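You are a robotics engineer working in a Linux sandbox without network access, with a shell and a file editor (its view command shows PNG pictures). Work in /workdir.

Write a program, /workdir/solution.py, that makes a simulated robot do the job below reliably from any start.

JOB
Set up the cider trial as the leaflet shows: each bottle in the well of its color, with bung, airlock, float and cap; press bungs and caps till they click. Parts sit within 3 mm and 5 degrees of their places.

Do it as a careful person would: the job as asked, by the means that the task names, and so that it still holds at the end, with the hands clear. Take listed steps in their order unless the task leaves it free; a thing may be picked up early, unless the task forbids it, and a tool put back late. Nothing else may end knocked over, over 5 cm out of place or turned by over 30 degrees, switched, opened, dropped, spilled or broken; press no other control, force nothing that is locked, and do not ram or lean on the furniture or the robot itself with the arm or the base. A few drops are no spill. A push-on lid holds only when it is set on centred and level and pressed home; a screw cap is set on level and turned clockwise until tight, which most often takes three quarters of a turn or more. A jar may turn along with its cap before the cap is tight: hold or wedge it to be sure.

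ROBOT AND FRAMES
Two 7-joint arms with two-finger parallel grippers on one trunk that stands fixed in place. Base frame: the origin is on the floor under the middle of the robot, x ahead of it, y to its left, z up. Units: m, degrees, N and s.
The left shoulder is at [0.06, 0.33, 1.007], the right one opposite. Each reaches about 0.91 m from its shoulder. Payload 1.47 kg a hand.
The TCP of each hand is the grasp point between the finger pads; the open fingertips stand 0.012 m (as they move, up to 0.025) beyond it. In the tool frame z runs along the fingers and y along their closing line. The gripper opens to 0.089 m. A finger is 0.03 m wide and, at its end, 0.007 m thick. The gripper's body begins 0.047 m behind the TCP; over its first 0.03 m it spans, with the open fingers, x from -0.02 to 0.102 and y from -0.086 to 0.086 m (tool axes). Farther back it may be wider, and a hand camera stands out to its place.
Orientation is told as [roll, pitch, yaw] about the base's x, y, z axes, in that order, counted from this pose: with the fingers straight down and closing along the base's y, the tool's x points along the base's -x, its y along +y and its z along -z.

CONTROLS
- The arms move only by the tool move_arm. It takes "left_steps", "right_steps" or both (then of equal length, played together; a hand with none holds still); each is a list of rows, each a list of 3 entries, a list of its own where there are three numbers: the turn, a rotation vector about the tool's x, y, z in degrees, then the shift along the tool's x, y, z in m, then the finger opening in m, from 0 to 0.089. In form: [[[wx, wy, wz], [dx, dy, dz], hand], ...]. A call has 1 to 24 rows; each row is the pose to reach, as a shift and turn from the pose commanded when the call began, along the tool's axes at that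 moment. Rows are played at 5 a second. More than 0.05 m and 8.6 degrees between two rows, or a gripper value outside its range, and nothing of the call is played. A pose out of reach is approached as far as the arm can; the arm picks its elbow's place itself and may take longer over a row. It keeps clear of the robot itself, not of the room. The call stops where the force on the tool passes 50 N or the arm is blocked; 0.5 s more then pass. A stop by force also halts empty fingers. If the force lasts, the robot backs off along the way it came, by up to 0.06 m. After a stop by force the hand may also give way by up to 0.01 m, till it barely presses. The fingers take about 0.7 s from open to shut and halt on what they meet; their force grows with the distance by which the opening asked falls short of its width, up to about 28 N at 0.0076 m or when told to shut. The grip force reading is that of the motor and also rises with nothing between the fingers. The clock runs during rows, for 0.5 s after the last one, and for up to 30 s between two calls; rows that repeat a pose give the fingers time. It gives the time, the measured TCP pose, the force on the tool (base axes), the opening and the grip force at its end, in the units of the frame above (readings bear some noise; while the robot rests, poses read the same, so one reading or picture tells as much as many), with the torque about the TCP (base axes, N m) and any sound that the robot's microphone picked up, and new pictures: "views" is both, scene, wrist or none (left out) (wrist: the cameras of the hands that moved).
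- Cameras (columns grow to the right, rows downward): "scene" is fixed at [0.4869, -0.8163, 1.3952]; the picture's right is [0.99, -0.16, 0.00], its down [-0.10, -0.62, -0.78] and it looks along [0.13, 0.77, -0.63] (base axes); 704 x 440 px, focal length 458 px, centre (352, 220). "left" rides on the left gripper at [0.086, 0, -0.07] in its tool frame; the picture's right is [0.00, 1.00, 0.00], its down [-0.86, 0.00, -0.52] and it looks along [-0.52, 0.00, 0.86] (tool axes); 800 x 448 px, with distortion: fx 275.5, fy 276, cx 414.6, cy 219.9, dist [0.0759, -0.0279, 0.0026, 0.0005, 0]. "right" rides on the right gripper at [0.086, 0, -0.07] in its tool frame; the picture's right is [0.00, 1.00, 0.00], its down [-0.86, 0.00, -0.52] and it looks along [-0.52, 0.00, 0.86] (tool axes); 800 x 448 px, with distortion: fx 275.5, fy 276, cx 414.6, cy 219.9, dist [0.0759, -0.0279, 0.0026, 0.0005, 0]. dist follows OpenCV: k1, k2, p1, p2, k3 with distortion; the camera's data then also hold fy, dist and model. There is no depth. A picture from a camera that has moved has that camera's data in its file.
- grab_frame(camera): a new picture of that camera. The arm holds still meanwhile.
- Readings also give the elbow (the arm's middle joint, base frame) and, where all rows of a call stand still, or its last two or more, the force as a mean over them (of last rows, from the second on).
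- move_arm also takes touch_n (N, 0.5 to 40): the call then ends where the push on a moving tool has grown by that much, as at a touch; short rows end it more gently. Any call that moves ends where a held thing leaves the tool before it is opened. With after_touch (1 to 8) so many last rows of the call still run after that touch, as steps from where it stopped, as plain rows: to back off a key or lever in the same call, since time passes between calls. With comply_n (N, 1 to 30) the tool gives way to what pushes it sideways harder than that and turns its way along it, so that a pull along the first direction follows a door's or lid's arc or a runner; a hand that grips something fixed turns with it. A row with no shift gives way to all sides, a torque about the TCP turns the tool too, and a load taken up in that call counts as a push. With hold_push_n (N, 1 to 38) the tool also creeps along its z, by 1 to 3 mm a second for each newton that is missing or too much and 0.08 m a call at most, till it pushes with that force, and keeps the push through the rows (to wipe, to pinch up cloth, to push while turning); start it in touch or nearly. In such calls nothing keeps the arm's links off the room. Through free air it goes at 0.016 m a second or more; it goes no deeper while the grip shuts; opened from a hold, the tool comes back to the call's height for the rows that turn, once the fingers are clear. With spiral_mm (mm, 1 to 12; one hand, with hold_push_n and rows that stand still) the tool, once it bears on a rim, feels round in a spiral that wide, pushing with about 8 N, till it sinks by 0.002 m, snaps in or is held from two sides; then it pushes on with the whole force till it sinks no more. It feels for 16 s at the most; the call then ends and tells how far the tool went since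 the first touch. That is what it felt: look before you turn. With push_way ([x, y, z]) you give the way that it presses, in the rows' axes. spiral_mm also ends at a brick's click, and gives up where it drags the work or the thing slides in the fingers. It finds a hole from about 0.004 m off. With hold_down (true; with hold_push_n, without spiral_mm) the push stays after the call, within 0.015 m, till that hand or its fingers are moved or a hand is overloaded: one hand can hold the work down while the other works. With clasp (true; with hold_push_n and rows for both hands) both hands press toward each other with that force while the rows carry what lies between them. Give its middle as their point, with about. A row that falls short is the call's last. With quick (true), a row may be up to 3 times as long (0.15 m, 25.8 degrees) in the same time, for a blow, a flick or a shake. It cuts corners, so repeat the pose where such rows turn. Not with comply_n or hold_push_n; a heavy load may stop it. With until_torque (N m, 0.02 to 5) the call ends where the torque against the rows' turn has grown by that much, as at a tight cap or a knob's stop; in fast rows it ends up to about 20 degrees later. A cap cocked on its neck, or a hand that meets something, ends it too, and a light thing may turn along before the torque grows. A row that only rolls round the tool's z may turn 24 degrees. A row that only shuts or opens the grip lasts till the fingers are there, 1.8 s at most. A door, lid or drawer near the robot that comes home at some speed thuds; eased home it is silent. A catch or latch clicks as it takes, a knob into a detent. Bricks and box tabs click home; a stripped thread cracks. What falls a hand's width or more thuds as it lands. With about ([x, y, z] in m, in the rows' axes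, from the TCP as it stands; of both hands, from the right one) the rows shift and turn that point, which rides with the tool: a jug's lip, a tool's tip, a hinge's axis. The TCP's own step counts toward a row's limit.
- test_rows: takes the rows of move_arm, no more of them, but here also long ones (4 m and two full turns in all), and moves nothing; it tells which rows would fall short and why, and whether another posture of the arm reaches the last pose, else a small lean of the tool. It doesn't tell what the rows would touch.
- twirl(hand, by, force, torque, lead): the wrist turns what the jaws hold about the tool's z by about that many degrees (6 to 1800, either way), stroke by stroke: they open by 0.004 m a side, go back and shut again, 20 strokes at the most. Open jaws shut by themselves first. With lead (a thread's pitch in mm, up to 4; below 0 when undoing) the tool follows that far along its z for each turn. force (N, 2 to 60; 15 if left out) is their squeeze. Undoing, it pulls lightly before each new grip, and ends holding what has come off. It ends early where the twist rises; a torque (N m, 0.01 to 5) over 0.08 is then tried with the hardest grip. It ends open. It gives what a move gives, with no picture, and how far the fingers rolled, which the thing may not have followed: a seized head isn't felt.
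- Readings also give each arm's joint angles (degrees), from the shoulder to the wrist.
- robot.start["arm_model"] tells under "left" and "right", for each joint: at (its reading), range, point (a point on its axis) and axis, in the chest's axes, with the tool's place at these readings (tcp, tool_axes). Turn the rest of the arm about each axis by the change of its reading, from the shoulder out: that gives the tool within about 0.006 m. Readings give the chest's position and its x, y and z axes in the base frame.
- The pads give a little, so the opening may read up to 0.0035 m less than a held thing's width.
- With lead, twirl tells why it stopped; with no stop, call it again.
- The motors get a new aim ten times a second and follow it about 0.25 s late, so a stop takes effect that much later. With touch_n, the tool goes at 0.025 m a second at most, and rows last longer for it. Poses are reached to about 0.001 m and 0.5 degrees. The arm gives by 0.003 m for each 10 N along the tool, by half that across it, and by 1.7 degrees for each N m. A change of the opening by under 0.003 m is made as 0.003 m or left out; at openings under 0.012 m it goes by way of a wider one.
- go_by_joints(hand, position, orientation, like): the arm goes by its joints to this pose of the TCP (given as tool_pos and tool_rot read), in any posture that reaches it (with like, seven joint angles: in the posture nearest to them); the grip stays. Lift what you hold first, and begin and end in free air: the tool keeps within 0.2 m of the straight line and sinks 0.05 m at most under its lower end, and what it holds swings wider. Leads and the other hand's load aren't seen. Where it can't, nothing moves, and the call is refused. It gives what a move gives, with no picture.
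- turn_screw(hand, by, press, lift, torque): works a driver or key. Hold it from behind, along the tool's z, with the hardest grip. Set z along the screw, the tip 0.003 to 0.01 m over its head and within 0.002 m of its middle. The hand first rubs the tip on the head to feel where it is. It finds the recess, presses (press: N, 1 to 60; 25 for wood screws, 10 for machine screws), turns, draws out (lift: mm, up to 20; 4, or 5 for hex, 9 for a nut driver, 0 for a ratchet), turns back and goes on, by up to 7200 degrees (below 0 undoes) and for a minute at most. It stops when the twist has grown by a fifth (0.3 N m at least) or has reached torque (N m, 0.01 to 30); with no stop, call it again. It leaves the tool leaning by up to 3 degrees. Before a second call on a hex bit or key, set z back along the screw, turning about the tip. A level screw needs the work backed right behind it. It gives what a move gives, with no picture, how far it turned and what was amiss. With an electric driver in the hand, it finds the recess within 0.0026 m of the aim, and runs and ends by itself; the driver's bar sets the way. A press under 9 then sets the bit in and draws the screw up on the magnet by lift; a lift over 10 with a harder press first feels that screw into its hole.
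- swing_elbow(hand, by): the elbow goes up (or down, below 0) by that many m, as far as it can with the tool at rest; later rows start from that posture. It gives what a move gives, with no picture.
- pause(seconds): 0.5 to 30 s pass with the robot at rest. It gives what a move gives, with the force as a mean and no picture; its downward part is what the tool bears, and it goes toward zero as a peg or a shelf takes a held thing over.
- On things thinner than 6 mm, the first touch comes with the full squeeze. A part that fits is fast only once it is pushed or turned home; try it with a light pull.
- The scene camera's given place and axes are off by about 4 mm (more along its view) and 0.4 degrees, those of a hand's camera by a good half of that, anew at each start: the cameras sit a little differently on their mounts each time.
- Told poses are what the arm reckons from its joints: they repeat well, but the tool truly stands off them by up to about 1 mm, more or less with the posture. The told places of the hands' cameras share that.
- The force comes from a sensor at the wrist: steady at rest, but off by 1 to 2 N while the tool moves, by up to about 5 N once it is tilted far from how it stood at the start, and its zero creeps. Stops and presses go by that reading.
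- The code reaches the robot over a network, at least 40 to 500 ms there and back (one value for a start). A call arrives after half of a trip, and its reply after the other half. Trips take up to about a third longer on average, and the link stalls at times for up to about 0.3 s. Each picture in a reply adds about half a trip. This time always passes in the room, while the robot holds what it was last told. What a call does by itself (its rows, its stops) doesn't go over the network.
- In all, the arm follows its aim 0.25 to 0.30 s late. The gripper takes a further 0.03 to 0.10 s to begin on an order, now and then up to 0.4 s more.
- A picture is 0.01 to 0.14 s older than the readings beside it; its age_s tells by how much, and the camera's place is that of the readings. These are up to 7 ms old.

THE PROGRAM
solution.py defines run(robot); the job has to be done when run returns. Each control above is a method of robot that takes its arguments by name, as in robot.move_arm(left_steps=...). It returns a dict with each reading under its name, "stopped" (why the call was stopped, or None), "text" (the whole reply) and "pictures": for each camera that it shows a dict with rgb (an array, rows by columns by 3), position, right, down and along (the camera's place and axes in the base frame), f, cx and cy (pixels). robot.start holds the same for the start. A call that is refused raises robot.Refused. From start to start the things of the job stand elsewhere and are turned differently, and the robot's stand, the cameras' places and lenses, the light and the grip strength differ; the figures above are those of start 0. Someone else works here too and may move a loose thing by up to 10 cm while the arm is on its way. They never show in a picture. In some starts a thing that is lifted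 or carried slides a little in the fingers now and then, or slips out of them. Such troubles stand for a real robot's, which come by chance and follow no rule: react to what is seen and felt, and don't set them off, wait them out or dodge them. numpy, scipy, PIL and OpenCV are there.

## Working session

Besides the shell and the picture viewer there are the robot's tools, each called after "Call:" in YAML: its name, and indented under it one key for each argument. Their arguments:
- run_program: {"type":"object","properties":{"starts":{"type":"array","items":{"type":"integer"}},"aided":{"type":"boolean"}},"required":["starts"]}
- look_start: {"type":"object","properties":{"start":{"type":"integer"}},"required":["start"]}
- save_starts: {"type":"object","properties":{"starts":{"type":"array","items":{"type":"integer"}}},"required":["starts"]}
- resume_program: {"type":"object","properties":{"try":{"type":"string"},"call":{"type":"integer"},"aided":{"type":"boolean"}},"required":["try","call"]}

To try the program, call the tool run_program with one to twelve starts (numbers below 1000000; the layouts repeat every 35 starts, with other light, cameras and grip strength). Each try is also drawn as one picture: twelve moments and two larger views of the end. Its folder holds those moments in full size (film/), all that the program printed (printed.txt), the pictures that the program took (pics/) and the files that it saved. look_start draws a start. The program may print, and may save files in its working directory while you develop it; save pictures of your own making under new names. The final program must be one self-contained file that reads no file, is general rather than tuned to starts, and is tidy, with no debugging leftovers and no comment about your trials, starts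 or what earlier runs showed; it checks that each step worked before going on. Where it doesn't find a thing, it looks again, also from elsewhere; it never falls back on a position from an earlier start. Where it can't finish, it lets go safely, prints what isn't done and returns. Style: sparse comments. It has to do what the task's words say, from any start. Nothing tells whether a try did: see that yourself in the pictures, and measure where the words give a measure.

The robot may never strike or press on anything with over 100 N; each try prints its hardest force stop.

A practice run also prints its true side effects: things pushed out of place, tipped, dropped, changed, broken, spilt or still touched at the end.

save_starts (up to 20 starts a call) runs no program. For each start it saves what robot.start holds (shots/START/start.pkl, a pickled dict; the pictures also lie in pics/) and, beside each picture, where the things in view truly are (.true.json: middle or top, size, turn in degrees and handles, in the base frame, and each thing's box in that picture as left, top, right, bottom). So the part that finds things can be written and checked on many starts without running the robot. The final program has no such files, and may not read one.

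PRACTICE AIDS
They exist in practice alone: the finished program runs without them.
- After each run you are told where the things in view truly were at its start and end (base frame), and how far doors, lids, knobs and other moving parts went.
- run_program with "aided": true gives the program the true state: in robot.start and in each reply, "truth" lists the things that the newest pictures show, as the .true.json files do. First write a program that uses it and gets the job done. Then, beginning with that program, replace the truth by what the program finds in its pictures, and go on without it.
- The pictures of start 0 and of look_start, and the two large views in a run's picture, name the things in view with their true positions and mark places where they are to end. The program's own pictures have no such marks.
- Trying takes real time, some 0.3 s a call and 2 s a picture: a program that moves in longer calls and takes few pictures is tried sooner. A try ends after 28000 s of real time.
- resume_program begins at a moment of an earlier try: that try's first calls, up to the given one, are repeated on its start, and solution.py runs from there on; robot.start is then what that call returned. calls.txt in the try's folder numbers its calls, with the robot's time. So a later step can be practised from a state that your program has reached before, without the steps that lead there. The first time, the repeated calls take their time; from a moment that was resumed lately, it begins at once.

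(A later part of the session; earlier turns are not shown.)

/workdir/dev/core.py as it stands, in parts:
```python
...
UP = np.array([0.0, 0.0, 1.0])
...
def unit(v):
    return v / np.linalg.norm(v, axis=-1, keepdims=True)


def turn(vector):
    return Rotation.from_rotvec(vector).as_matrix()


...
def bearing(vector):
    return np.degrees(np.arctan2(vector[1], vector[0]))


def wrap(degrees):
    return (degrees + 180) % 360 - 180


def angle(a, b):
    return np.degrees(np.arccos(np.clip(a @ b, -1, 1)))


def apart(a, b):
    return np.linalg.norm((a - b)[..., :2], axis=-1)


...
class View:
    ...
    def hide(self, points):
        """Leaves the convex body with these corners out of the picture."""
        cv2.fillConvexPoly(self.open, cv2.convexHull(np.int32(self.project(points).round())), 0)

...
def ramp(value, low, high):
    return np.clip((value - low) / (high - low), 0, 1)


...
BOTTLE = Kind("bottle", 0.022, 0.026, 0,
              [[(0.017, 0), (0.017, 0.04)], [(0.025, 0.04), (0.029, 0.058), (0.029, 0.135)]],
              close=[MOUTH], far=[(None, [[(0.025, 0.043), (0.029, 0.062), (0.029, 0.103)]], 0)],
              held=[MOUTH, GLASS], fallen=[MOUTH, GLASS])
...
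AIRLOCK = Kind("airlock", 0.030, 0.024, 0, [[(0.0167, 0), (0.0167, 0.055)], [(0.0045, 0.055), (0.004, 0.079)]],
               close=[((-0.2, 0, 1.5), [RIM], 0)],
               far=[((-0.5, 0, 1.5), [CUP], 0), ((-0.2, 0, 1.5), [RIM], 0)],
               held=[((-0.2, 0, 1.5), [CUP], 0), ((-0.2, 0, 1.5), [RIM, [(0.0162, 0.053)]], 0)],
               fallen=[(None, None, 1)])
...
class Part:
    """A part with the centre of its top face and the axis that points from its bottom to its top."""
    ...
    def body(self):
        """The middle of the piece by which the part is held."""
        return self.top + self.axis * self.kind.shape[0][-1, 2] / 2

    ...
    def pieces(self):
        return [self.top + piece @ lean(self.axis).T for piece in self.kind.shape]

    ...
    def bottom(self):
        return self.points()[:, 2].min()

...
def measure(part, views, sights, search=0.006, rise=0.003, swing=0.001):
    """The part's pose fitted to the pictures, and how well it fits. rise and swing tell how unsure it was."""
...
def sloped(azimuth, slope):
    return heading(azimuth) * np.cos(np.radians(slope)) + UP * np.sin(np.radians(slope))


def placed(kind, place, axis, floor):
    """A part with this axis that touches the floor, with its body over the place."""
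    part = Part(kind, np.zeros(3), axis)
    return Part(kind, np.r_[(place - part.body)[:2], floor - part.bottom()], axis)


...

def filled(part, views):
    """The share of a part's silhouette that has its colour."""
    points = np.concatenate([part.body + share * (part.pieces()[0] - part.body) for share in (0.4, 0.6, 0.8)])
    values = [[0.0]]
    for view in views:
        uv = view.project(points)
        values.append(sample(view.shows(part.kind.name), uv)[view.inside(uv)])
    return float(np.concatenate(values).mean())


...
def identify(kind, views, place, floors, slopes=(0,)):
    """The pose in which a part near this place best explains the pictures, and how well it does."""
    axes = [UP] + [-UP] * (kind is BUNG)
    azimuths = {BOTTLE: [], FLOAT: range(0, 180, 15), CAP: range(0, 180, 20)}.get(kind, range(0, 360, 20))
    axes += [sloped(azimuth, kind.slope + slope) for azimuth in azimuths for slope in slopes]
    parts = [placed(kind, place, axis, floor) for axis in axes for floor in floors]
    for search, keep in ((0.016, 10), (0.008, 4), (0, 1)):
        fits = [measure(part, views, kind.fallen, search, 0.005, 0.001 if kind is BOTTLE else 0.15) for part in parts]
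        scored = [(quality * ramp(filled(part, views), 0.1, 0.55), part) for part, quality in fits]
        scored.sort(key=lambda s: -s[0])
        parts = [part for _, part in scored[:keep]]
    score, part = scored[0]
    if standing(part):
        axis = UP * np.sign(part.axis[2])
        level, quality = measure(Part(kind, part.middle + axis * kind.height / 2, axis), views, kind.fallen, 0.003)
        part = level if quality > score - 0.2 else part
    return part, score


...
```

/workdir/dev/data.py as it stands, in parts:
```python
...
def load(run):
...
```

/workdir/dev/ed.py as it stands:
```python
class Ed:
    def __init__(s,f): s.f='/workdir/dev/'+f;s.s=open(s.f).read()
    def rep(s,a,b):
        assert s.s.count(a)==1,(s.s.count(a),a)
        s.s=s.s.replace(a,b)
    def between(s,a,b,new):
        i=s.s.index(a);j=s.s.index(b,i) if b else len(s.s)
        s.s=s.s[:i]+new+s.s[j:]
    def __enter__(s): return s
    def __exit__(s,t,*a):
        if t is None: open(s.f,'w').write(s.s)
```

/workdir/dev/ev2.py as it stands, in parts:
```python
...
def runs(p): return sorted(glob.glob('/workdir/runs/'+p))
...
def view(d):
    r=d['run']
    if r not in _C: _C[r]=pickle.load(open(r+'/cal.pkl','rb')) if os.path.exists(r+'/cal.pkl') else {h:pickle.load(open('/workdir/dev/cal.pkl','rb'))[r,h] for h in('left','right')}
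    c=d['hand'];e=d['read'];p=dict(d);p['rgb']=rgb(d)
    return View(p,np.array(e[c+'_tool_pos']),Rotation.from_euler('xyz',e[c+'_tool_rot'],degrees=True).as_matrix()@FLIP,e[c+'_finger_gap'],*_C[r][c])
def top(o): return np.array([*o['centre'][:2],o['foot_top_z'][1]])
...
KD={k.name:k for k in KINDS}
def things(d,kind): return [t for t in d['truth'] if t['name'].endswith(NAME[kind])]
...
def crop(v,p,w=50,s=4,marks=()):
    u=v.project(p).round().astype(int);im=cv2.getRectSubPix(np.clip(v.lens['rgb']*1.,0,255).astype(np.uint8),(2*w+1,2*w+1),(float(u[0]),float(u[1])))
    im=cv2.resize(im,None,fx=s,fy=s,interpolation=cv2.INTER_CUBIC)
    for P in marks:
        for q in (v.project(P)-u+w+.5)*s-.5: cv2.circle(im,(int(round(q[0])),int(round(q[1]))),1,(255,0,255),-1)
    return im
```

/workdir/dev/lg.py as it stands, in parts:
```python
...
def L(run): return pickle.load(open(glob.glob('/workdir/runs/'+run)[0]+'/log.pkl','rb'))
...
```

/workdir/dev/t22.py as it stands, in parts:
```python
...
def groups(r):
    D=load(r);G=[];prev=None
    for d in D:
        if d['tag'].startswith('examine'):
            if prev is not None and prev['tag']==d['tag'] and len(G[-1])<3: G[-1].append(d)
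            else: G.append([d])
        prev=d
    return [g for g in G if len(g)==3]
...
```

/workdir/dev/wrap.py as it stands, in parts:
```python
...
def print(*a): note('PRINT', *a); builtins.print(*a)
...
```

```bash
cd /workdir/dev; cat v2.py
```

```text
"""Sets up the cider trial: a bottle in the well of its colour, then bung, airlock, float and cap.

Parts are found by fitting their outlines to the hand cameras' pictures. Each one is sighted again in the
fingers, set in by touch and checked in its seat; one that has moved or fallen is searched for and taken anew.
"""

import contextlib
import functools
import itertools

import cv2
import numpy as np
from scipy.spatial.transform import Rotation

UP = np.array([0.0, 0.0, 1.0])
FLIP = np.diag([-1.0, 1.0, -1.0])
BLUR = 0.3


def unit(v):
    return v / np.linalg.norm(v, axis=-1, keepdims=True)


def turn(vector):
    return Rotation.from_rotvec(vector).as_matrix()


def heading(azimuth):
    return np.array([np.cos(np.radians(azimuth)), np.sin(np.radians(azimuth)), 0.0])


def bearing(vector):
    return np.degrees(np.arctan2(vector[1], vector[0]))


def wrap(degrees):
    return (degrees + 180) % 360 - 180


def angle(a, b):
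    return np.degrees(np.arccos(np.clip(a @ b, -1, 1)))


def apart(a, b):
    return np.linalg.norm((a - b)[..., :2], axis=-1)


def lean(axis):
    """The shortest turn that takes the vertical to this axis."""
    return turn(unit(np.cross(UP, axis) + [1e-9, 0, 0]) * np.radians(angle(UP, axis)))


def aim(azimuth, tilt):
    """Tool axes with the fingers leaning toward the azimuth and the camera on that side."""
    out, t = heading(azimuth), np.radians(tilt)
    z = out * np.sin(t) - UP * np.cos(t)
    x = out * np.cos(t) + UP * np.sin(t)
    return np.column_stack([x, np.cross(z, x), z])


def fingertip(gap):
    return 0.055 * np.cos(np.arcsin((gap / 2 - 0.009) / 0.055)) - 0.030


def box(xs, ys, zs):
    return np.array(list(itertools.product(xs, ys, zs)))


def sample(image, uv):
    flat = np.float32(uv).reshape(-1, 2)
    rows = len(flat) // 1024 + 1
    grid = np.resize(flat, (rows, 1024, 2))
    out = cv2.remap(image, grid, None, cv2.INTER_LINEAR, borderMode=cv2.BORDER_REPLICATE)
    return out.reshape(rows * 1024, -1)[:len(flat)].reshape(uv.shape[:-1] + image.shape[2:])


class View:
    """A hand camera's picture, with the camera's pose corrected for its mount."""

    def __init__(self, picture, tcp, tool, gap, mount, gains):
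        self.lens = picture
        self.tcp, self.tool, self.gap = tcp, tool, gap
        self.told = np.array([picture["right"], picture["down"], picture["along"]], float)
        self.place(mount)
        self.rgb = cv2.GaussianBlur(np.float32(picture["rgb"]), (0, 0), 0.7) * np.float32(gains)
        self.cache = {}
        self.open = np.zeros(self.rgb.shape[:2], np.float32)
        self.open[3:-40, 3:-3] = 1
        tip, inner = fingertip(gap), gap / 2 - 0.0005
        for side, (outer, near, far) in itertools.product((-1, 1), FINGER_PARTS):
            corners = box([-0.017, 0.017], [side * inner, side * (inner + outer)], [tip - near, tip - far])
            self.hide(tcp + corners @ tool.T)

    def place(self, mount):
        self.eye = np.array(self.lens["position"]) + mount[:3] @ self.told
        self.axes = turn(mount[3:]) @ self.told

    def project(self, points):
        q = (points - self.eye) @ self.axes.T
        depth = np.maximum(q[..., 2], 0.01)
        x, y = np.clip(q[..., 0] / depth, -1.7, 1.7), np.clip(q[..., 1] / depth, -1.2, 1.2)
        k1, k2, p1, p2, k3 = self.lens["dist"]
        r = x * x + y * y
        g = 1 + r * (k1 + r * (k2 + r * k3))
        u = x * g + 2 * p1 * x * y + p2 * (r + 2 * x * x)
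        v = y * g + 2 * p2 * x * y + p1 * (r + 2 * y * y)
        return np.stack([self.lens["f"] * u + self.lens["cx"], self.lens["fy"] * v + self.lens["cy"]], -1) - 0.5

    def hide(self, points):
        """Leaves the convex body with these corners out of the picture."""
        cv2.fillConvexPoly(self.open, cv2.convexHull(np.int32(self.project(points).round())), 0)

    def inside(self, uv):
        return sample(self.open, uv) > 0.9

    def shows(self, what):
        """How much each pixel looks like the named thing, from 0 to 1."""
        if what not in self.cache:
            red, green, blue = np.moveaxis(np.log(self.rgb + 6), 2, 0)
            self.cache[what] = np.float32(LOOKS[what](red - green, blue - green, self.rgb.max(2)))
        return self.cache[what]

    def edges(self, mix):
        """The picture as one mix of its colours, or all three where mix is None."""
        if mix not in self.cache:
            root = np.sqrt(self.rgb + 10) / 6
            self.cache[mix] = root if mix is None else root @ np.float32(mix)
        return self.cache[mix]


def ramp(value, low, high):
    return np.clip((value - low) / (high - low), 0, 1)


LOOKS = {
    "finger": lambda r, b, v: ramp(v, 170, 30),
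    "bung": lambda r, b, v: ramp(r, 0.3, 0.55) * ramp(r, 1.6, 1.25) * ramp(b, -0.5, -0.9) * ramp(v, 50, 100),
    "cap": lambda r, b, v: ramp(b - r, 0.4, 1.1) * ramp(b, 0.1, 0.35),
    "float": lambda r, b, v: ramp(np.hypot(r, b), 0.35, 0.15) * ramp(v, 100, 180),
    "airlock": lambda r, b, v: ramp(b - r, -0.45, -0.05) * ramp(b - r, 0.8, 0.5) * ramp(v, 80, 125),
    "bottle": lambda r, b, v: ramp(np.maximum(-b, np.abs(r)), 0.7, 1.1) * ramp(b, 0.2, 0.0),
    "wood": lambda r, b, v: ramp(np.hypot(r - 0.22, b + 0.42), 0.27, 0.17) * ramp(v, 70, 100),
    "block": lambda r, b, v: ramp(np.hypot(r + 0.05, b), 0.35, 0.18) * ramp(v, 70, 105),
}
FINGER_PARTS = ((0.009, -0.001, 0.018), (0.012, 0.012, 0.04), (0.04, 0.04, 0.07))


def rings(*circles):
    """Points on circles about the z axis, each given by its radius and its depth below the top."""
    a = np.linspace(0, 2 * np.pi, 48, endpoint=False)
    return np.concatenate([np.c_[r * np.cos(a), r * np.sin(a), -depth + 0 * a] for r, depth in circles])


def outline(pieces, locate, solid):
    """Model points along the outlines of convex pieces, with their outward normals in the picture."""
    found, hulls = [], []
    for points in pieces:
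        uv = locate(points)
        order = cv2.convexHull(np.float32(uv), returnPoints=False).ravel()
        order = np.r_[order, order[0]]
        steps = np.diff(uv[order], axis=0)
        along = np.r_[0, np.cumsum(np.linalg.norm(steps, axis=1))]
        at = np.linspace(0, along[-1], int(np.clip(along[-1] / 2.5, 24, 160)), endpoint=False)
        normals = unit(steps[:, ::-1] * [1, -1] + 1e-12)
        hulls.append((uv[order[:-1]], normals))
        found.append((np.stack([np.interp(at, along, c) for c in points[order].T], 1),
                      normals[np.searchsorted(along[1:-1], at, "right")]))
    for i, j in itertools.permutations(range(len(pieces) * abs(solid)), 2):
        corners, normals = hulls[j]
        clear = ((locate(found[i][0])[:, None] - corners) * normals).sum(2).max(1) * solid > 0
        found[i] = (found[i][0][clear], found[i][1][clear])
    return np.concatenate([f[0] for f in found]), np.concatenate([f[1] for f in found])


def edge_profiles(image, uv, normals, reach):
    """Edge strength across an outline: a fall outward in a plain image, any change in a colour one."""
    offsets = np.arange(-reach - 1, reach + 1.1, 0.5)
    across = uv[:, None] + offsets[:, None] * normals[:, None]
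    side = (normals[:, ::-1] * [1, -1])[:, None]
    values = sum(sample(image, across + k * side) for k in (-1, 0, 1)) / 3
    fall = values[:, :-4] - values[:, 4:]
    return np.linalg.norm(fall, axis=2) if fall.ndim == 3 else np.maximum(fall, 0)


def fit(sights, x, spread, search=0.0):
    """Moves a model onto the edges in several pictures.

    A sight is (image, trace, locate): trace(x) gives outline points and normals, locate(x, points) their
    pixels. The first two parameters are also searched that far. Returns x and the share of outline on an edge.
    """
    start, x, spread = np.array(x, float), np.array(x, float), np.array(spread, float)
    swell = np.zeros(len(sights))
    for width in ([None] if search else []) + [2.5, 1.5, 1.0, 1.0]:
        slopes, parts = [], []
        for k, (image, trace, locate) in enumerate(sights):
            points, normals = trace(x)
            if len(points):
                uv = locate(x, points)
                moved = [locate(x + step, points) - uv for step in np.diag(spread) * 0.01]
                slopes.append(np.c_[np.einsum("knd,nd->nk", moved, normals) * 100,
                                    np.tile(np.eye(len(sights))[k] * BLUR, (len(uv), 1))])
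                parts.append((image, uv + normals * swell[k] * BLUR, normals))
        if sum(map(len, slopes)) < 20:
            return x, 0.0
        slopes = np.concatenate(slopes)
        reach = 2 * width if width else np.ceil(search * np.abs(slopes[:, :2] / spread[:2]).sum(1).max()) + 1
        strength = np.concatenate([edge_profiles(*part, reach) for part in parts])
        rows, offsets = np.arange(len(strength)), np.arange(-reach, reach + 0.1, 0.5)
        if width is None:
            grid = np.linspace(-search, search, int(np.clip(1.5 * reach, 9, 45)))
            shifts = np.array(list(itertools.product(grid, grid)))
            columns = np.rint(2 * (reach + (shifts / spread[:2]) @ slopes[:, :2].T)).astype(int)
            votes = cv2.blur(np.minimum(strength, 0.3), (5, 1))[rows, columns].mean(1)
            x[:2] += shifts[votes.argmax()]
            start = x.copy()
            continue
        peak = (strength * np.exp(-0.5 * (offsets / (1.5 * width)) ** 2))[:, 1:-1].argmax(1) + 1
        before, best, after = (strength[rows, peak + k] for k in (-1, 0, 1))
        bend = np.maximum(2 * best - before - after, 1e-6)
        miss = offsets[peak] + np.clip((after - before) / bend / 4, -0.5, 0.5)
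        pull = np.r_[(start - x) / spread, -swell]
        step = np.zeros(len(pull))
        for _ in range(4):
            weighted = slopes.T * ramp(best, 0.03, 0.2) / (1 + ((miss - slopes @ step) / (0.7 * width)) ** 2) ** 2
            step = np.linalg.solve(weighted @ slopes + np.eye(len(pull)), weighted @ miss + pull)
        x += step[:len(x)] * spread
        swell += step[len(x):]
    return x, float(np.mean(ramp(best, 0.03, 0.1) * (np.abs(miss - slopes @ step) < 1.0)))


def finger_sight(view):
    tip, inner = fingertip(view.gap), view.gap / 2
    edges = (([-0.010, inner, tip - 0.0022], [0.010, inner, tip - 0.0022], [0, -1, 1]),
             ([-0.014, inner, tip - 0.007], [-0.014, inner, tip - 0.028], [-1, -1, 0]),
             ([0.015, inner + 0.003, tip - 0.0017], [0.015, inner + 0.006, tip - 0.0017], [0, 0, 1]),
             ([0.015, inner + 0.0079, tip - 0.003], [0.015, inner + 0.0079, tip - 0.010], [0, 1, 0]))

    def locate(mount, points):
        view.place(mount)
        return view.project(view.tcp + points @ view.tool.T)

    def trace(mount):
        points, normals = [], []
        for side, (a, b, outward) in itertools.product((-1, 1), edges):
            line = np.linspace(a, b, 10) * [1, side, 1]
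            beside = line[0] + 0.001 * np.array(outward) * [1, side, 1]
            ends = locate(mount, np.array([line[0], line[-1], beside]))
            normal = unit((ends[1] - ends[0])[::-1] * [1, -1])
            points.append(line)
            normals.append([normal * np.sign(normal @ (ends[2] - ends[0]))] * len(line))
        return np.concatenate(points), np.concatenate(normals)

    return view.shows("finger"), trace, locate


def calibrate(views):
    """The camera's offset from its told place, from where it sees the open fingers."""
    sights = [finger_sight(view) for view in views]
    spread = [0.003, 0.003, 0.005, 0.0015, 0.0015, 0.003]
    return max((fit(sights, [0, 0, depth, 0, 0, 0], spread, 0.007) for depth in (-0.008, 0, 0.008)), key=lambda f: f[1])


def part_sight(view, image, pieces, solid, pose):
    def locate(x, points):
        origin, axes = pose(x)
        return view.project(origin + points @ axes.T)

    def trace(x):
        points, normals = outline(pieces, lambda p: locate(x, p), solid)
        uv = locate(x, points)
        seen = view.inside(uv - 2 * normals) & view.inside(uv + 2 * normals)
        return points[seen], normals[seen]

    return image, trace, locate


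class Kind:
    """A kind of part. Its shape is given in convex pieces, each as (radius, depth below the top) pairs.

    grip is how far the fingers reach down it, sink how far it goes into its seat and slope the angle of its
    axis when it lies. A sight names a mix of colours, the pieces whose edges show in it, and whether these
    hide each other (1), are seen through each other (-1) or neither (0).
    """

    def __init__(self, name, grip, sink, slope, shape, close, far=None, held=None, fallen=None, seated=None):
        self.name, self.grip, self.sink, self.slope = name, grip, sink, slope
        self.width, self.height = 2 * shape[0][0][0], shape[-1][-1][1]
        self.shape = [rings(*piece) for piece in shape]
        self.close, self.far, self.held, self.fallen, self.seated = (
            [(mix, [rings(*piece) for piece in pieces or shape], solid) for mix, pieces, solid in sights or close]
            for sights in (close, far, held, fallen, seated))


MOUTH = ((1, 0.5, 0), [[(0.0121, 0.002)], [(0.0121, 0.021)]], -1)
GLASS = (None, [[(0.017, 0), (0.017, 0.008)], [(0.025, 0.04), (0.029, 0.058), (0.029, 0.103)]], 1)
BOTTLE = Kind("bottle", 0.022, 0.026, 0,
              [[(0.017, 0), (0.017, 0.04)], [(0.025, 0.04), (0.029, 0.058), (0.029, 0.135)]],
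              close=[MOUTH], far=[(None, [[(0.025, 0.043), (0.029, 0.062), (0.029, 0.103)]], 0)],
              held=[MOUTH, GLASS], fallen=[MOUTH, GLASS])
BUNG = Kind("bung", 0.011, 0.016, 25, [[(0.018, 0), (0.018, 0.012)], [(0.0135, 0.012), (0.0104, 0.028)]],
            close=[((1, 0, -0.6), None, 1)])
CUP, RIM = [(0.0167, 0), (0.0167, 0.05)], [(0.0167, 0)]
AIRLOCK = Kind("airlock", 0.030, 0.024, 0, [[(0.0167, 0), (0.0167, 0.055)], [(0.0045, 0.055), (0.004, 0.079)]],
               close=[((-0.2, 0, 1.5), [RIM], 0)],
               far=[((-0.5, 0, 1.5), [CUP], 0), ((-0.2, 0, 1.5), [RIM], 0)],
               held=[((-0.2, 0, 1.5), [CUP], 0), ((-0.2, 0, 1.5), [RIM, [(0.0162, 0.053)]], 0)],
               fallen=[(None, None, 1)])
FLOAT = Kind("float", 0.014, 0.052, 0, [[(0.0131, 0), (0.0131, 0.042)]],
             close=[(None, None, 1)], far=[((0.5, 0.5, 0.5), None, 0)],
             held=[(None, None, 1), (None, [[(0.0131, 0)]], 0)], seated=[(None, [[(0.012, 0)]], 0)])
CAP = Kind("cap", 0.0095, 0.008, 0, [[(0.0193, 0), (0.0193, 0.012)]], close=[((-1, 0, 1), None, 1)])
KINDS = [BOTTLE, BUNG, AIRLOCK, FLOAT, CAP]


class Part:
    """A part with the centre of its top face and the axis that points from its bottom to its top."""

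    def __init__(self, kind, top, axis=UP):
        self.kind, self.top, self.axis, self.colour = kind, np.array(top), axis, np.zeros(2)

    @property
    def middle(self):
        return self.top - self.axis * self.kind.height / 2

    @property
    def body(self):
        """The middle of the piece by which the part is held."""
        return self.top + self.axis * self.kind.shape[0][-1, 2] / 2

    def flipped(self):
        return Part(self.kind, self.top - self.axis * self.kind.height, -self.axis)

    def move(self, pose):
        self.top, self.axis = pose.top, pose.axis

    def pieces(self):
        return [self.top + piece @ lean(self.axis).T for piece in self.kind.shape]

    def points(self):
        return np.concatenate(self.pieces())

    def bottom(self):
        return self.points()[:, 2].min()

    def summit(self):
        return np.r_[self.middle[:2], self.points()[:, 2].max()]


def measure(part, views, sights, search=0.006, rise=0.003, swing=0.001):
    """The part's pose fitted to the pictures, and how well it fits. rise and swing tell how unsure it was."""
    axes = lean(part.axis)

    def pose(x):
        turned = axes @ turn([x[3], x[4], 0])
        return part.middle + x[:3] + turned[:, 2] * part.kind.height / 2, turned

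    x, quality = fit([part_sight(view, view.edges(mix), pieces, solid, pose)
                      for view in views for mix, pieces, solid in sights],
                     np.zeros(5), [0.003, 0.003, rise, swing, swing], search)
    top, turned = pose(x)
    return Part(part.kind, top, turned[:, 2]), quality


def measure_held(part, view, pivot, roll, slide):
    """The same for a part between the fingers, where it can slide, pivot and be squashed; a bottle can also roll."""
    kind, ahead = part.kind, unit(np.cross(view.tool[:, 1], part.axis))
    axes = np.column_stack([ahead, np.cross(part.axis, ahead), part.axis])
    squash = min(view.gap / kind.width - 1, 0) if kind is BUNG else 0.0

    def pose(x):
        turned = axes @ turn([x[5] * (kind is BOTTLE), x[3], 0])
        top = part.top + axes @ x[[0, 2, 1]] + (turned[:, 2] - part.axis) * kind.grip * 0.7
        return top, turned * [1, 1 + x[4], 1]

    x, quality = fit([part_sight(view, view.edges(mix), pieces, solid, pose) for mix, pieces, solid in kind.held],
                     [0, -slide / 1000, 0, np.radians(pivot), squash, np.radians(roll)],
                     [0.002, 0.001, 0.001, 0.03, 0.005 - squash / 8, 0.02], 0.005)
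    top, turned = pose(x)
    return Part(kind, top, turned[:, 2]), quality


def find_held(part, view):
    """The best of such fits from several guesses, with those nearer to the expected pose preferred."""
    pivots = (0, -4, 4, -8, 8, -12, 12, -18, 18, -26, 26, -36, 36, -50, 50)
    rolls = (0, -4, 4, -8, 8) if part.kind is BOTTLE else (0,)
    slides = range(0, int(1000 * part.kind.grip) - 6, 5)
    best, found = -1, None
    for guess in sorted(box(pivots, rolls, slides), key=np.linalg.norm):
        penalty = 0.05 * np.linalg.norm(guess) ** 0.4
        if best < 1 - penalty:
            pose, quality = measure_held(part, view, *guess)
            if quality - penalty > best:
                best, found = quality - penalty, (pose, quality)
    return found


STEP = 0.003


def grid(step):
    xs, ys = np.arange(0.45, 0.99, step), np.arange(-0.78, 0.78, step)
    return np.stack(np.meshgrid(xs, ys, [0.0], indexing="ij"), -1)[:, :, 0]


GRID = grid(STEP)


def layer(view, what, z):
    """A picture's likeness to the named thing over the grid at height z, and which cells it shows."""
    uv = view.project(GRID + np.multiply.outer(z, UP))
    return sample(view.shows(what), uv), np.float32(view.inside(uv))


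def disc(radius):
    r = np.arange(-np.ceil(radius / STEP), np.ceil(radius / STEP) + 1) * STEP
    return np.float32(ramp(np.hypot(r[:, None], r), radius + STEP / 2, radius - STEP / 2))


def peaks(score, cells, spacing, count):
    found = []
    while len(found) < count and score.max() > 0.15:
        best = cells[np.unravel_index(score.argmax(), score.shape)]
        found.append((float(score.max()), best))
        score = score * (apart(cells, best) > spacing)
    return found


def spots(views, what, radius, heights, count=10, possible=1):
    """Likely places of round things of a colour, best first, as (score, place)."""
    total, weight = 0, 0
    for view, z in itertools.product(views, heights):
        colour, seen = layer(view, what, z)
        (core, near), (wide, far) = ([cv2.filter2D(a, -1, disc(r)) for a in (colour * seen, seen)]
                                     for r in (radius, radius + 0.012))
        share = (near / disc(radius).sum()) ** 2
        total = total + share * (core / (near + 1e-3) - 0.8 * (wide - core) / np.maximum(far - near, 1))
        weight = weight + share
    return peaks(possible * total / (weight + 0.3), GRID, 2 * radius, count)


def rims(views, radius, z, count=14):
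    """Likely places of level circles of any colour, best first, as (score, place)."""
    cells, r = grid(STEP / 2), np.arange(-16, 17) * STEP / 2
    around = r[:, None] + 1j * r
    ring = np.exp(-0.5 * ((np.abs(around) - radius) / 0.0015) ** 2 + 2j * np.angle(around))
    ring /= np.abs(ring).sum()
    total, weight = 0, 0
    for view in views:
        uv = view.project(cells + z * UP)
        seen = np.float32(view.inside(uv))
        dx, dy = np.gradient(sample(view.edges((-0.2, 0, 1.5)), uv))
        scale = seen / (dx * dx + dy * dy + 0.02 ** 2)
        votes = cv2.filter2D((dx * dx - dy * dy) * scale, -1, ring.real)
        votes += cv2.filter2D(2 * dx * dy * scale, -1, ring.imag)
        share = cv2.filter2D(seen, -1, np.abs(ring)) * (0.3 / np.linalg.norm(cells + z * UP - view.eye, axis=2)) ** 4
        total, weight = total + votes * share, weight + share
    return peaks(total / (weight + 0.2), cells, 0.02, count)


def find_standing(kind, views, floor, others):
    """Parts of a kind that stand upright on this floor, away from the others, likeliest first."""
    top, radius = floor + kind.height, kind.width / 2
    if kind is AIRLOCK:
        places = rims(views, 0.016, top)
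    elif kind is BOTTLE:
        places = spots(views, "bottle", 0.025, floor + np.array([0.02, 0.05, 0.08]))
    else:
        places = spots(views, kind.name, radius - 0.001, floor + kind.height * np.array([0.5, 0.85]))
    found, search = [], 0.018 if kind is BOTTLE else 0.7 * radius
    for score, place in places:
        part, quality = measure(Part(kind, place + top * UP), views, kind.far, search)
        if quality > 0.3:
            found.append((quality * score ** 0.5, part))
    chosen = []
    for _, part in sorted(found, key=lambda f: -f[0]):
        if all(apart(part.top, other.top) > 0.03 for other in others + chosen):
            chosen.append(part)
    return chosen


BLOCK_SIZE = np.array([0.27, 0.09, 0.035])
WELLS = np.outer([-1, 0, 1], [0.085, 0, 0])
WELL_RADIUS = 0.0295


def block_pose(x):
    return x[:3], turn(x[3] * UP)


def block_corners(x, margin=0.0):
    origin, axes = block_pose(x)
    length, width = BLOCK_SIZE[:2] / 2 + margin
    return origin + box([-length, length], [-width, width], [0, -BLOCK_SIZE[2]]) @ axes.T


def fit_block(views, x, search, spread):
    slab = box([-0.135, 0.135], [-0.045, 0.045], [0.0])
    mouths = [well + rings((WELL_RADIUS, 0)) for well in WELLS]
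    return fit([part_sight(view, view.edges(mix), pieces, 0, block_pose)
                for view in views for mix, pieces in (((-0.6, -0.6, -0.6), mouths), (None, [slab]))], x, spread, search)


def find_block(views, z):
    layers = [layer(view, "block", z) for view in views]
    grey = sum(colour * seen for colour, seen in layers) / (sum(seen for _, seen in layers) + 0.01)
    r = np.arange(-54, 55) * STEP
    around = np.stack(np.meshgrid(r, r, [0.0], indexing="ij"), -1)[:, :, 0]
    guesses = []
    for yaw in np.radians(np.arange(0, 180, 3)):
        local = around @ turn(yaw * UP)
        beyond = (np.abs(local) - BLOCK_SIZE / 2)[..., :2].max(2)
        solid = (beyond < 0) & (np.linalg.norm(local[:, :, None] - WELLS, axis=3).min(2) > WELL_RADIUS)
        bare = ~solid & (beyond < 0.018)
        score = cv2.filter2D(grey, -1, np.float32(solid / solid.sum() - bare / bare.sum()))
        guesses.append((score.max(), [*GRID[np.unravel_index(score.argmax(), score.shape)][:2], z, yaw]))
    guess = max(guesses, key=lambda g: g[0])[1]
    x, _ = fit_block(views, guess, 0.008, [0.004, 0.004, 0.006, 0.03])
    return fit_block(views, x, 0, [0.004, 0.004, 0.006, 0.03])


def tint(colours):
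    """The hue that the more vivid of these colours share, as a vector whose length tells how vivid they are."""
    share = colours / (colours.max(1, keepdims=True) + 10)
    hues = share @ np.array([[1, 0], [-0.5, 0.866], [-0.5, -0.866]])
    vivid = np.linalg.norm(hues, axis=1)
    return np.median(hues[vivid >= np.median(vivid)], axis=0) if len(hues) else np.zeros(2)


def colours_at(view, points):
    uv = view.project(points)
    return sample(view.rgb, uv)[view.inside(uv)]


def well_tints(views, block):
    """The colour of the strip beside each well; the strips lie along one edge of the block."""
    origin, axes = block_pose(block)
    sides = []
    for side in (-0.039, 0.039):
        strip = box(np.linspace(-0.016, 0.016, 9), [side - 0.002, side + 0.002], [0.0])
        sides.append([tint(np.concatenate([colours_at(view, origin + (well + strip) @ axes.T) for view in views]))
                      for well in WELLS])
    return max(sides, key=lambda tints: np.linalg.norm(tints, axis=1).sum())


def label_tint(views, top, others):
    """The colour of a bottle's label, from the pictures that show it from the side."""
    colours = [np.zeros((0, 3))]
    for view in views:
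        toward = (view.eye - top)[:2]
        band = np.array([top + 0.029 * heading(bearing(toward) + a) - depth * UP
                         for a in range(-40, 41, 10) for depth in (0.075, 0.083, 0.091, 0.097)])
        rays = view.eye - band
        clear = np.full(len(band), np.linalg.norm(toward) > 0.4 * rays[0, 2])
        for other, z in itertools.product(others, np.arange(0, 0.1, 0.01)):
            passing = band + rays * (other[2] - z - band[:, 2:]) / rays[:, 2:]
            clear &= np.linalg.norm((passing - other)[:, :2], axis=1) > 0.032
        if clear.any():
            colours.append(colours_at(view, band[clear]))
    return tint(np.concatenate(colours))
```

```bash
cd /workdir/dev; cat data.py; ls ../runs/039_start57/pics | head -5; cat t50.py | head -40; python - <<'E'
from lg import *
G=L('039_start57')
for i in range(340,356):
    e=G[i]; print(i,e['call'],e['tag'],list(e['pics']), [ (t['name'],t['centre'],t.get('tilt'),t.get('turn')) for t in (e['truth'] or []) if t['name'].endswith('airlock') and t['centre'][2]<.77])
E
```

```text
import pickle,numpy as np,cv2,glob,os
def load(run):
    L=pickle.load(open(run+'/log.pkl','rb'));out=[];last={}
    files=sorted(f for f in glob.glob(run+'/pics/*.png') if not os.path.basename(f).startswith('000_'));files.sort(key=lambda f:int(os.path.basename(f).split('_')[0]));n=0
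    for i,e in enumerate(L):
        if 'time_s' in e: last=e
        for c,p in e['pics'].items():
            d={k:(np.array(v) if isinstance(v,(list,tuple)) else v) for k,v in p.items()}
            d.update(path=files[n],tag=e['tag'],truth=e['truth'],hand=c,read=last,i=i,run=run);out.append(d);assert c in files[n];n+=1
    return out
def rgb(d): return cv2.imread(d['path'])[:,:,::-1].copy()
def sheet(fn,ims,cols):
    h=max(i.shape[0] for i in ims);w=max(i.shape[1] for i in ims)
    S=np.zeros((-(-len(ims)//cols)*h,cols*w,3),np.uint8)
    for k,i in enumerate(ims):
        if i.ndim==2: i=np.dstack([i]*3)
        S[k//cols*h:k//cols*h+i.shape[0],k%cols*w:k%cols*w+i.shape[1]]=i
    cv2.imwrite(fn,S[:,:,::-1])
RUNS=sorted(glob.glob('/workdir/runs/01[678]_*'))
000_left.json
000_left.png
000_right.json
000_right.png
000_scene.json
from ev2 import *
ims=[]
for r,t,p in (('038_start50',730,[.755,-.234,.785]),('038_start56',830,[.676,-.154,.753])):
    D=[d for d in load('/workdir/runs/'+r) if d['tag'].startswith('examine') and abs(d['read']['time_s']-t)<14][:3]
    ims.append(np.hstack([crop(view(d),np.array(p),110,2) for d in D]))
cv2.imwrite('/tmp/a.png',np.vstack(ims)[...,::-1])
340 move_arm seated airlock [] [('airlock', [0.772, -0.165, 0.756], 90, None)]
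341 grab_frame seated airlock ['right'] [('airlock', [0.772, -0.165, 0.756], 90, None)]
342 move_arm search airlock [] [('airlock', [0.772, -0.165, 0.756], 90, None)]
343 grab_frame search airlock ['right'] [('airlock', [0.772, -0.165, 0.756], 90, None)]
344 move_arm search airlock [] [('airlock', [0.772, -0.165, 0.756], 90, None)]
345 grab_frame search airlock ['right'] [('airlock', [0.772, -0.165, 0.756], 90, None)]
346 move_arm examine airlock [] [('airlock', [0.772, -0.165, 0.756], 90, None)]
347 grab_frame examine airlock ['right'] [('airlock', [0.772, -0.165, 0.756], 90, None)]
348 move_arm examine airlock [] [('airlock', [0.772, -0.165, 0.756], 90, None)]
349 grab_frame examine airlock ['right'] [('airlock', [0.772, -0.165, 0.756], 90, None)]
350 move_arm examine airlock [] [('airlock', [0.772, -0.165, 0.756], 90, None)]
351 grab_frame examine airlock ['right'] [('airlock', [0.772, -0.165, 0.756], 90, None)]
352 move_arm pick airlock [] [('airlock', [0.772, -0.165, 0.756], 90, None)]
353 grab_frame pick airlock ['right'] [('airlock', [0.772, -0.165, 0.756], 90, None)]
354 move_arm pick airlock [] [('airlock', [0.772, -0.165, 0.756], 90, None)]
355 grab_frame pick airlock ['right'] [('airlock', [0.772, -0.165, 0.756], 90, None)]
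```

```bash
cd /workdir/dev; cat > t53.py <<'E'
from ev2 import *
r='/workdir/runs/039_start57'
D=[d for d in load(r) if d['i'] in (347,349,351)]
V=[view(d) for d in D]
guess=Part(AIRLOCK,[0.7598,-0.1276,0.7604],unit(np.array([-0.34,0.94,0.04])))
bad=Part(AIRLOCK,[0.7785,-0.1795,0.7591],unit(np.array([0.34,-0.94,0.0])))
for g in guess,bad:
    p,q=measure(g,V,AIRLOCK.fallen,0.008,0.005,0.15); print(p.top,p.axis,q,filled(p,V))
p,s=identify(AIRLOCK,V,guess.body,0.742+np.array([0.002,0.012,0.023,0.034]),(0,-25,25));print(p.top,p.axis,s)
cv2.imwrite('/tmp/a.png',np.hstack([crop(v,guess.middle,110,2) for v in V])[...,::-1])
E
python t53.py
```

```text
[ 0.76  -0.128  0.759] [-0.345  0.939  0.005] 0.9537572264671326 0.9924343165858038
[ 0.779 -0.18   0.759] [ 0.345 -0.939 -0.002] 0.7385908961296082 0.9934298550869151
[ 0.779 -0.18   0.759] [ 0.344 -0.939 -0.001] 0.7428661584854126
```

View /tmp/a.png

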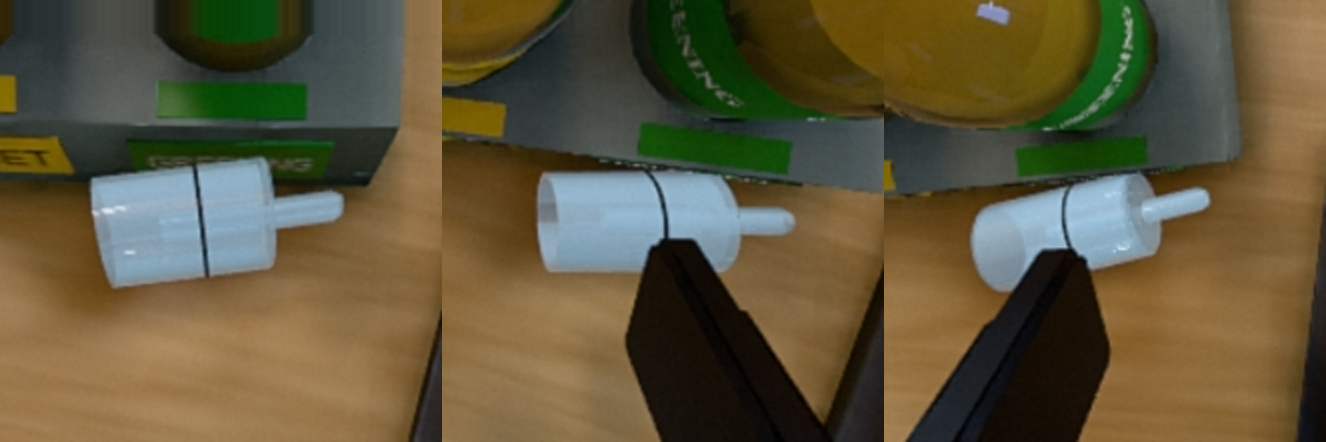

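```bash
cd /workdir/dev; cat >> t53.py <<'E'
kind=AIRLOCK;views=V;place=guess.body
axes=[sloped(a,s) for a in range(0,360,20) for s in (0,-25,25)]
parts=[placed(kind,place,axis,floor) for axis in axes for floor in 0.742+np.array([0.002,0.012,0.023,0.034])]
fits=[measure(part,views,kind.fallen,0.016,0.005,0.15) for part in parts]
sc=sorted([(q*ramp(filled(p,views),0.1,0.55),k) for k,(p,q) in enumerate(fits)],reverse=True)
for s,k in sc[:24]: print('%.2f'%s,int(bearing(parts[k].axis)),parts[k].axis[2].round(2),parts[k].bottom().round(3),'->',fits[k][0].body,fits[k][0].axis)
print()
for k,p in enumerate(parts):
    if abs(wrap(bearing(p.axis)-110))<15 and abs(p.axis[2])<.1: print(int(bearing(p.axis)),p.bottom().round(3),fits[k][1],fits[k][0].body,fits[k][0].axis)
E
python t53.py
```

```text
[ 0.76  -0.128  0.759] [-0.345  0.939  0.005] 0.9537572264671326 0.9924343165858038
[ 0.779 -0.18   0.759] [ 0.345 -0.939 -0.002] 0.7385908961296082 0.9934298550869151
[ 0.779 -0.18   0.759] [ 0.344 -0.939 -0.001] 0.7428661584854126
0.74 -59 0.0 0.744 -> [ 0.769 -0.154  0.759] [ 0.343 -0.939 -0.001]
0.48 100 0.0 0.744 -> [ 0.775 -0.152  0.762] [-0.215  0.974  0.076]
0.46 119 0.0 0.744 -> [ 0.771 -0.153  0.758] [-0.481  0.877  0.   ]
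0.44 119 0.42 0.744 -> [ 0.768 -0.157  0.768] [-0.444  0.77   0.459]
0.43 -80 0.0 0.744 -> [ 0.772 -0.153  0.759] [ 0.188 -0.982  0.011]
0.43 -80 0.0 0.754 -> [ 0.772 -0.155  0.768] [ 0.186 -0.982 -0.011]
0.43 -59 0.42 0.744 -> [ 0.772 -0.157  0.77 ] [ 0.366 -0.82   0.44 ]
0.40 100 0.42 0.754 -> [ 0.776 -0.157  0.78 ] [-0.184  0.879  0.44 ]
0.40 100 0.0 0.765 -> [ 0.771 -0.149  0.78 ] [-0.182  0.983  0.035]
0.40 100 0.0 0.776 -> [ 0.773 -0.153  0.792] [-0.164  0.986 -0.021]
0.40 -80 0.42 0.744 -> [ 0.767 -0.157  0.768] [ 0.191 -0.895  0.404]
0.39 20 0.0 0.744 -> [ 0.754 -0.146  0.759] [ 0.932  0.359 -0.043]
0.39 119 0.42 0.776 -> [ 0.758 -0.166  0.803] [-0.435  0.784  0.442]
0.39 20 0.0 0.754 -> [ 0.755 -0.147  0.77 ] [0.939 0.345 0.   ]
0.38 -80 0.0 0.765 -> [ 0.772 -0.15   0.779] [ 0.191 -0.981 -0.032]
0.38 119 0.0 0.754 -> [ 0.77  -0.152  0.77 ] [-0.49  0.87  0.06]
0.37 -80 -0.42 0.744 -> [ 0.771 -0.149  0.771] [ 0.161 -0.904 -0.395]
0.37 100 -0.42 0.744 -> [ 0.766 -0.159  0.772] [-0.153  0.886 -0.438]
0.36 119 0.42 0.754 -> [ 0.769 -0.151  0.78 ] [-0.46   0.795  0.396]
0.36 100 0.42 0.744 -> [ 0.771 -0.149  0.772] [-0.154  0.879  0.452]
0.36 20 0.42 0.744 -> [ 0.753 -0.148  0.771] [0.907 0.334 0.257]
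0.36 119 -0.42 0.744 -> [ 0.774 -0.156  0.771] [-0.443  0.798 -0.409]
0.36 -80 0.42 0.754 -> [ 0.771 -0.149  0.782] [ 0.179 -0.885  0.429]
0.35 100 0.0 0.754 -> [ 0.771 -0.151  0.769] [-0.163  0.985 -0.052]

100 0.744 0.47776103019714355 [ 0.775 -0.152  0.762] [-0.215  0.974  0.076]
100 0.754 0.3530062437057495 [ 0.771 -0.151  0.769] [-0.163  0.985 -0.052]
100 0.765 0.3986559510231018 [ 0.771 -0.149  0.78 ] [-0.182  0.983  0.035]
100 0.776 0.3973129987716675 [ 0.773 -0.153  0.792] [-0.164  0.986 -0.021]
119 0.744 0.4619656503200531 [ 0.771 -0.153  0.758] [-0.481  0.877  0.   ]
119 0.754 0.3845093250274658 [ 0.77  -0.152  0.77 ] [-0.49  0.87  0.06]
119 0.765 0.29908376932144165 [ 0.769 -0.155  0.781] [-0.526  0.85   0.032]
119 0.776 0.30018916726112366 [ 0.767 -0.149  0.792] [-0.526  0.85   0.007]
```

```bash
cd /workdir/dev; cat t22.py; nproc; ls ../runs | cut -c1-3 | sort -u | tr '\n' ' '
```

```text
from ev2 import *
import time,sys
from multiprocessing import Pool
def groups(r):
    D=load(r);G=[];prev=None
    for d in D:
        if d['tag'].startswith('examine'):
            if prev is not None and prev['tag']==d['tag'] and len(G[-1])<3: G[-1].append(d)
            else: G.append([d])
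        prev=d
    return [g for g in G if len(g)==3]
def one(a):
    r,k=a;g=groups(r)[k];kind=KD[g[0]['tag'].split()[1]];V=[view(d) for d in g];mid=np.mean([v.eye for v in V],0)
    T={}
    for d in g:
        for n in KD:
            for t in things(d,n): T[n,tuple(t['centre'])]=t
    C=[t for (n,_),t in T.items() if n==kind.name and apart(np.array(t['centre']),mid)<.07 and t['centre'][2]<.85 and t['centre'][2]>.7]
    t=min(C,key=lambda t:apart(np.array(t['centre']),mid)) if C else None
    for (n,_),o in T.items():
        if o is not t and o['tilt']<5:
            for v in V:
                for piece in Part(KD[n],top(o)).pieces(): v.hide(piece)
    rng=np.random.default_rng(k);place=(np.array(t['centre']) if t else mid)+rng.uniform(-.008,.008,3)
    t0=time.time();p,s=identify(kind,V,place,[.744]);t1=time.time()
    out='%s %-7s %s | %.2f %.0fs'%(r[-11:],kind.name,'%s %3d'%(t['centre'],t['tilt']) if t else 'none',s,t1-t0)
    if 1:
        p,s=identify(kind,V,place,.74+np.array([.002,.012,.023,.034]),(0,-25,25));out+=' -> %.2f %.0fs'%(s,time.time()-t1)
    out+=' tilt %.0f'%angle(p.axis,UP)+(' err %.1f'%(1000*np.linalg.norm(p.middle-t['centre'])) if t else '')
    if kind in(FLOAT,CAP): out+=' hollow '+' '.join('-' if h is None else '%.2f'%h for h in(hollowness(p,V),hollowness(p.flipped(),V)))
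    return out if not t or s<.75 or np.linalg.norm(p.middle-t['centre'])>.0025 or abs(abs(90-angle(p.axis,UP))-abs(90-t['tilt']))>5 else 'ok'
if __name__=='__main__':
    jobs=[]
    for r in runs('023*'):
        seen=[]
        for k,g in enumerate(groups(r)):
            m=np.mean([d['position'] for d in g],0)
            if all(apart(m,o)>.015 for o in seen) and (m[0]<.8 and abs(m[1])<.5 or k%3==0): seen.append(m);jobs.append((r,k))
    with Pool(2) as P:
        for s in P.imap(one,jobs): print(s,end=' ' if s=='ok' else '\n',flush=True)
2
002 004 005 006 007 008 009 010 011 012 013 014 015 016 017 018 019 020 021 022 023 024 025 026 027 028 029 030 031 032 033 034 035 036 037 038 039 
```

```bash
cd /workdir/dev; cp v3.py v3_039.py; cp m2.py m2_039.py; cp v2.py v2_039.py; cp final_039.py core039.py; python - <<'E'
from ed import Ed
with Ed('v3.py') as e:
    e.rep('''    for search, keep in ((0.016, 10), (0.008, 4), (0, 1)):
        fits = [measure(part, views, kind.fallen, search, 0.005, 0.001 if kind is BOTTLE else 0.15) for part in parts]
''','''    for search, spins, keep in ((0.016, [0], 10), (0.008, [0, -7, 7, 180], 4), (0, [0], 1)):
        fits = [measure(spun(part, by), views, kind.fallen, search, 0.005, 0.001 if kind is BOTTLE else 0.15)
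                for part in parts for by in spins]
''')
    e.rep('''def filled(part, views):''','''def spun(part, by):
    """The part, turned about the vertical through its body."""
    spin = turn(np.radians(by) * UP)
    return Part(part.kind, part.body + spin @ (part.top - part.body), spin @ part.axis)


def filled(part, views):''')
E
cat v2.py v3.py m2.py > core.py
cat > t54.py <<'E'
from t22 import *
import core039
def one(a):
    r,k=a;g=groups(r)[k];kind=KD[g[0]['tag'].split()[1]];V=[view(d) for d in g];mid=np.mean([v.eye for v in V],0)
    T={}
    for d in g:
        for n in KD:
            for t in things(d,n): T[n,tuple(t['centre'])]=t
    C=[t for (n,_),t in T.items() if n==kind.name and apart(np.array(t['centre']),mid)<.07 and t['centre'][2]<.85 and t['centre'][2]>.7]
    t=min(C,key=lambda t:apart(np.array(t['centre']),mid)) if C else None
    for (n,_),o in T.items():
        if o is not t and o['tilt']<5:
            for v in V:
                for piece in Part(KD[n],top(o)).pieces(): v.hide(piece)
    rng=np.random.default_rng(k);place=(np.array(t['centre']) if t else mid)+rng.uniform(-.005,.005,3)
    out='%s %-7s %s'%(r[-11:],kind.name,'%s %3d'%(t['centre'],t['tilt']) if t else 'none');S=[]
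    for f,K in ((core039.identify,{k.name:k for k in core039.KINDS}[kind.name]),(identify,kind)):
        t1=time.time();p,s=f(K,V,place,.742+np.array([.002,.012,.023,.034]),(0,-25,25));out+=' | %.2f %.0fs'%(s,time.time()-t1);S.append(s)
        out+=' tilt %.0f'%angle(p.axis,UP)+(' err %.1f'%(1000*np.linalg.norm(p.middle-t['centre'])) if t else '')
    return out if abs(S[0]-S[1])>.03 or t and np.linalg.norm(p.middle-t['centre'])>.003 else 'ok' if t else 'none%.2f'%s
if __name__=='__main__':
    jobs=[]
    for r in runs('03[89]*'):
        seen=[]
        for k,g in enumerate(groups(r)):
            m=np.mean([d['position'] for d in g],0)
            if all(apart(m,o)>.015 for o in seen): seen.append(m);jobs.append((r,k))
    print(len(jobs))
    with Pool(2) as P:
        for s in P.imap(one,jobs): print(s,end=' ' if len(s)<10 else '\n',flush=True)
E
timeout 570 python t54.py
```

```text
65
ok none0.00 ok ok ok ok ok ok 038_start51 cap     [0.623, -0.218, 0.746] 180 | 0.87 5s tilt 0 err 2.6 | 0.90 6s tilt 0 err 2.6
ok ok ok ok ok ok ok ok ok ok ok ok ok ok ok ok ok ok ok ok ok 038_start56 float   [0.611, -0.259, 0.764]  37 | 0.58 7s tilt 138 err 3.1 | 0.77 7s tilt 144 err 0.6
ok 038_start56 cap     [0.611, -0.237, 0.76]  90 | 0.95 4s tilt 91 err 1.9 | 0.90 5s tilt 91 err 1.9
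ok ok ok ok ok ok ok ok ok ok ok ok ok ok ok ok ok ok ok 039_start57 airlock [0.764, -0.145, 0.756]  90 | 0.95 16s tilt 90 err 3.3 | 0.95 18s tilt 90 err 3.3
039_start57 airlock [0.772, -0.165, 0.756]  90 | 0.95 16s tilt 90 err 3.2 | 0.95 19s tilt 90 err 3.2
ok ok ok ok ok ok ok ok none0.46 ok ok 
```

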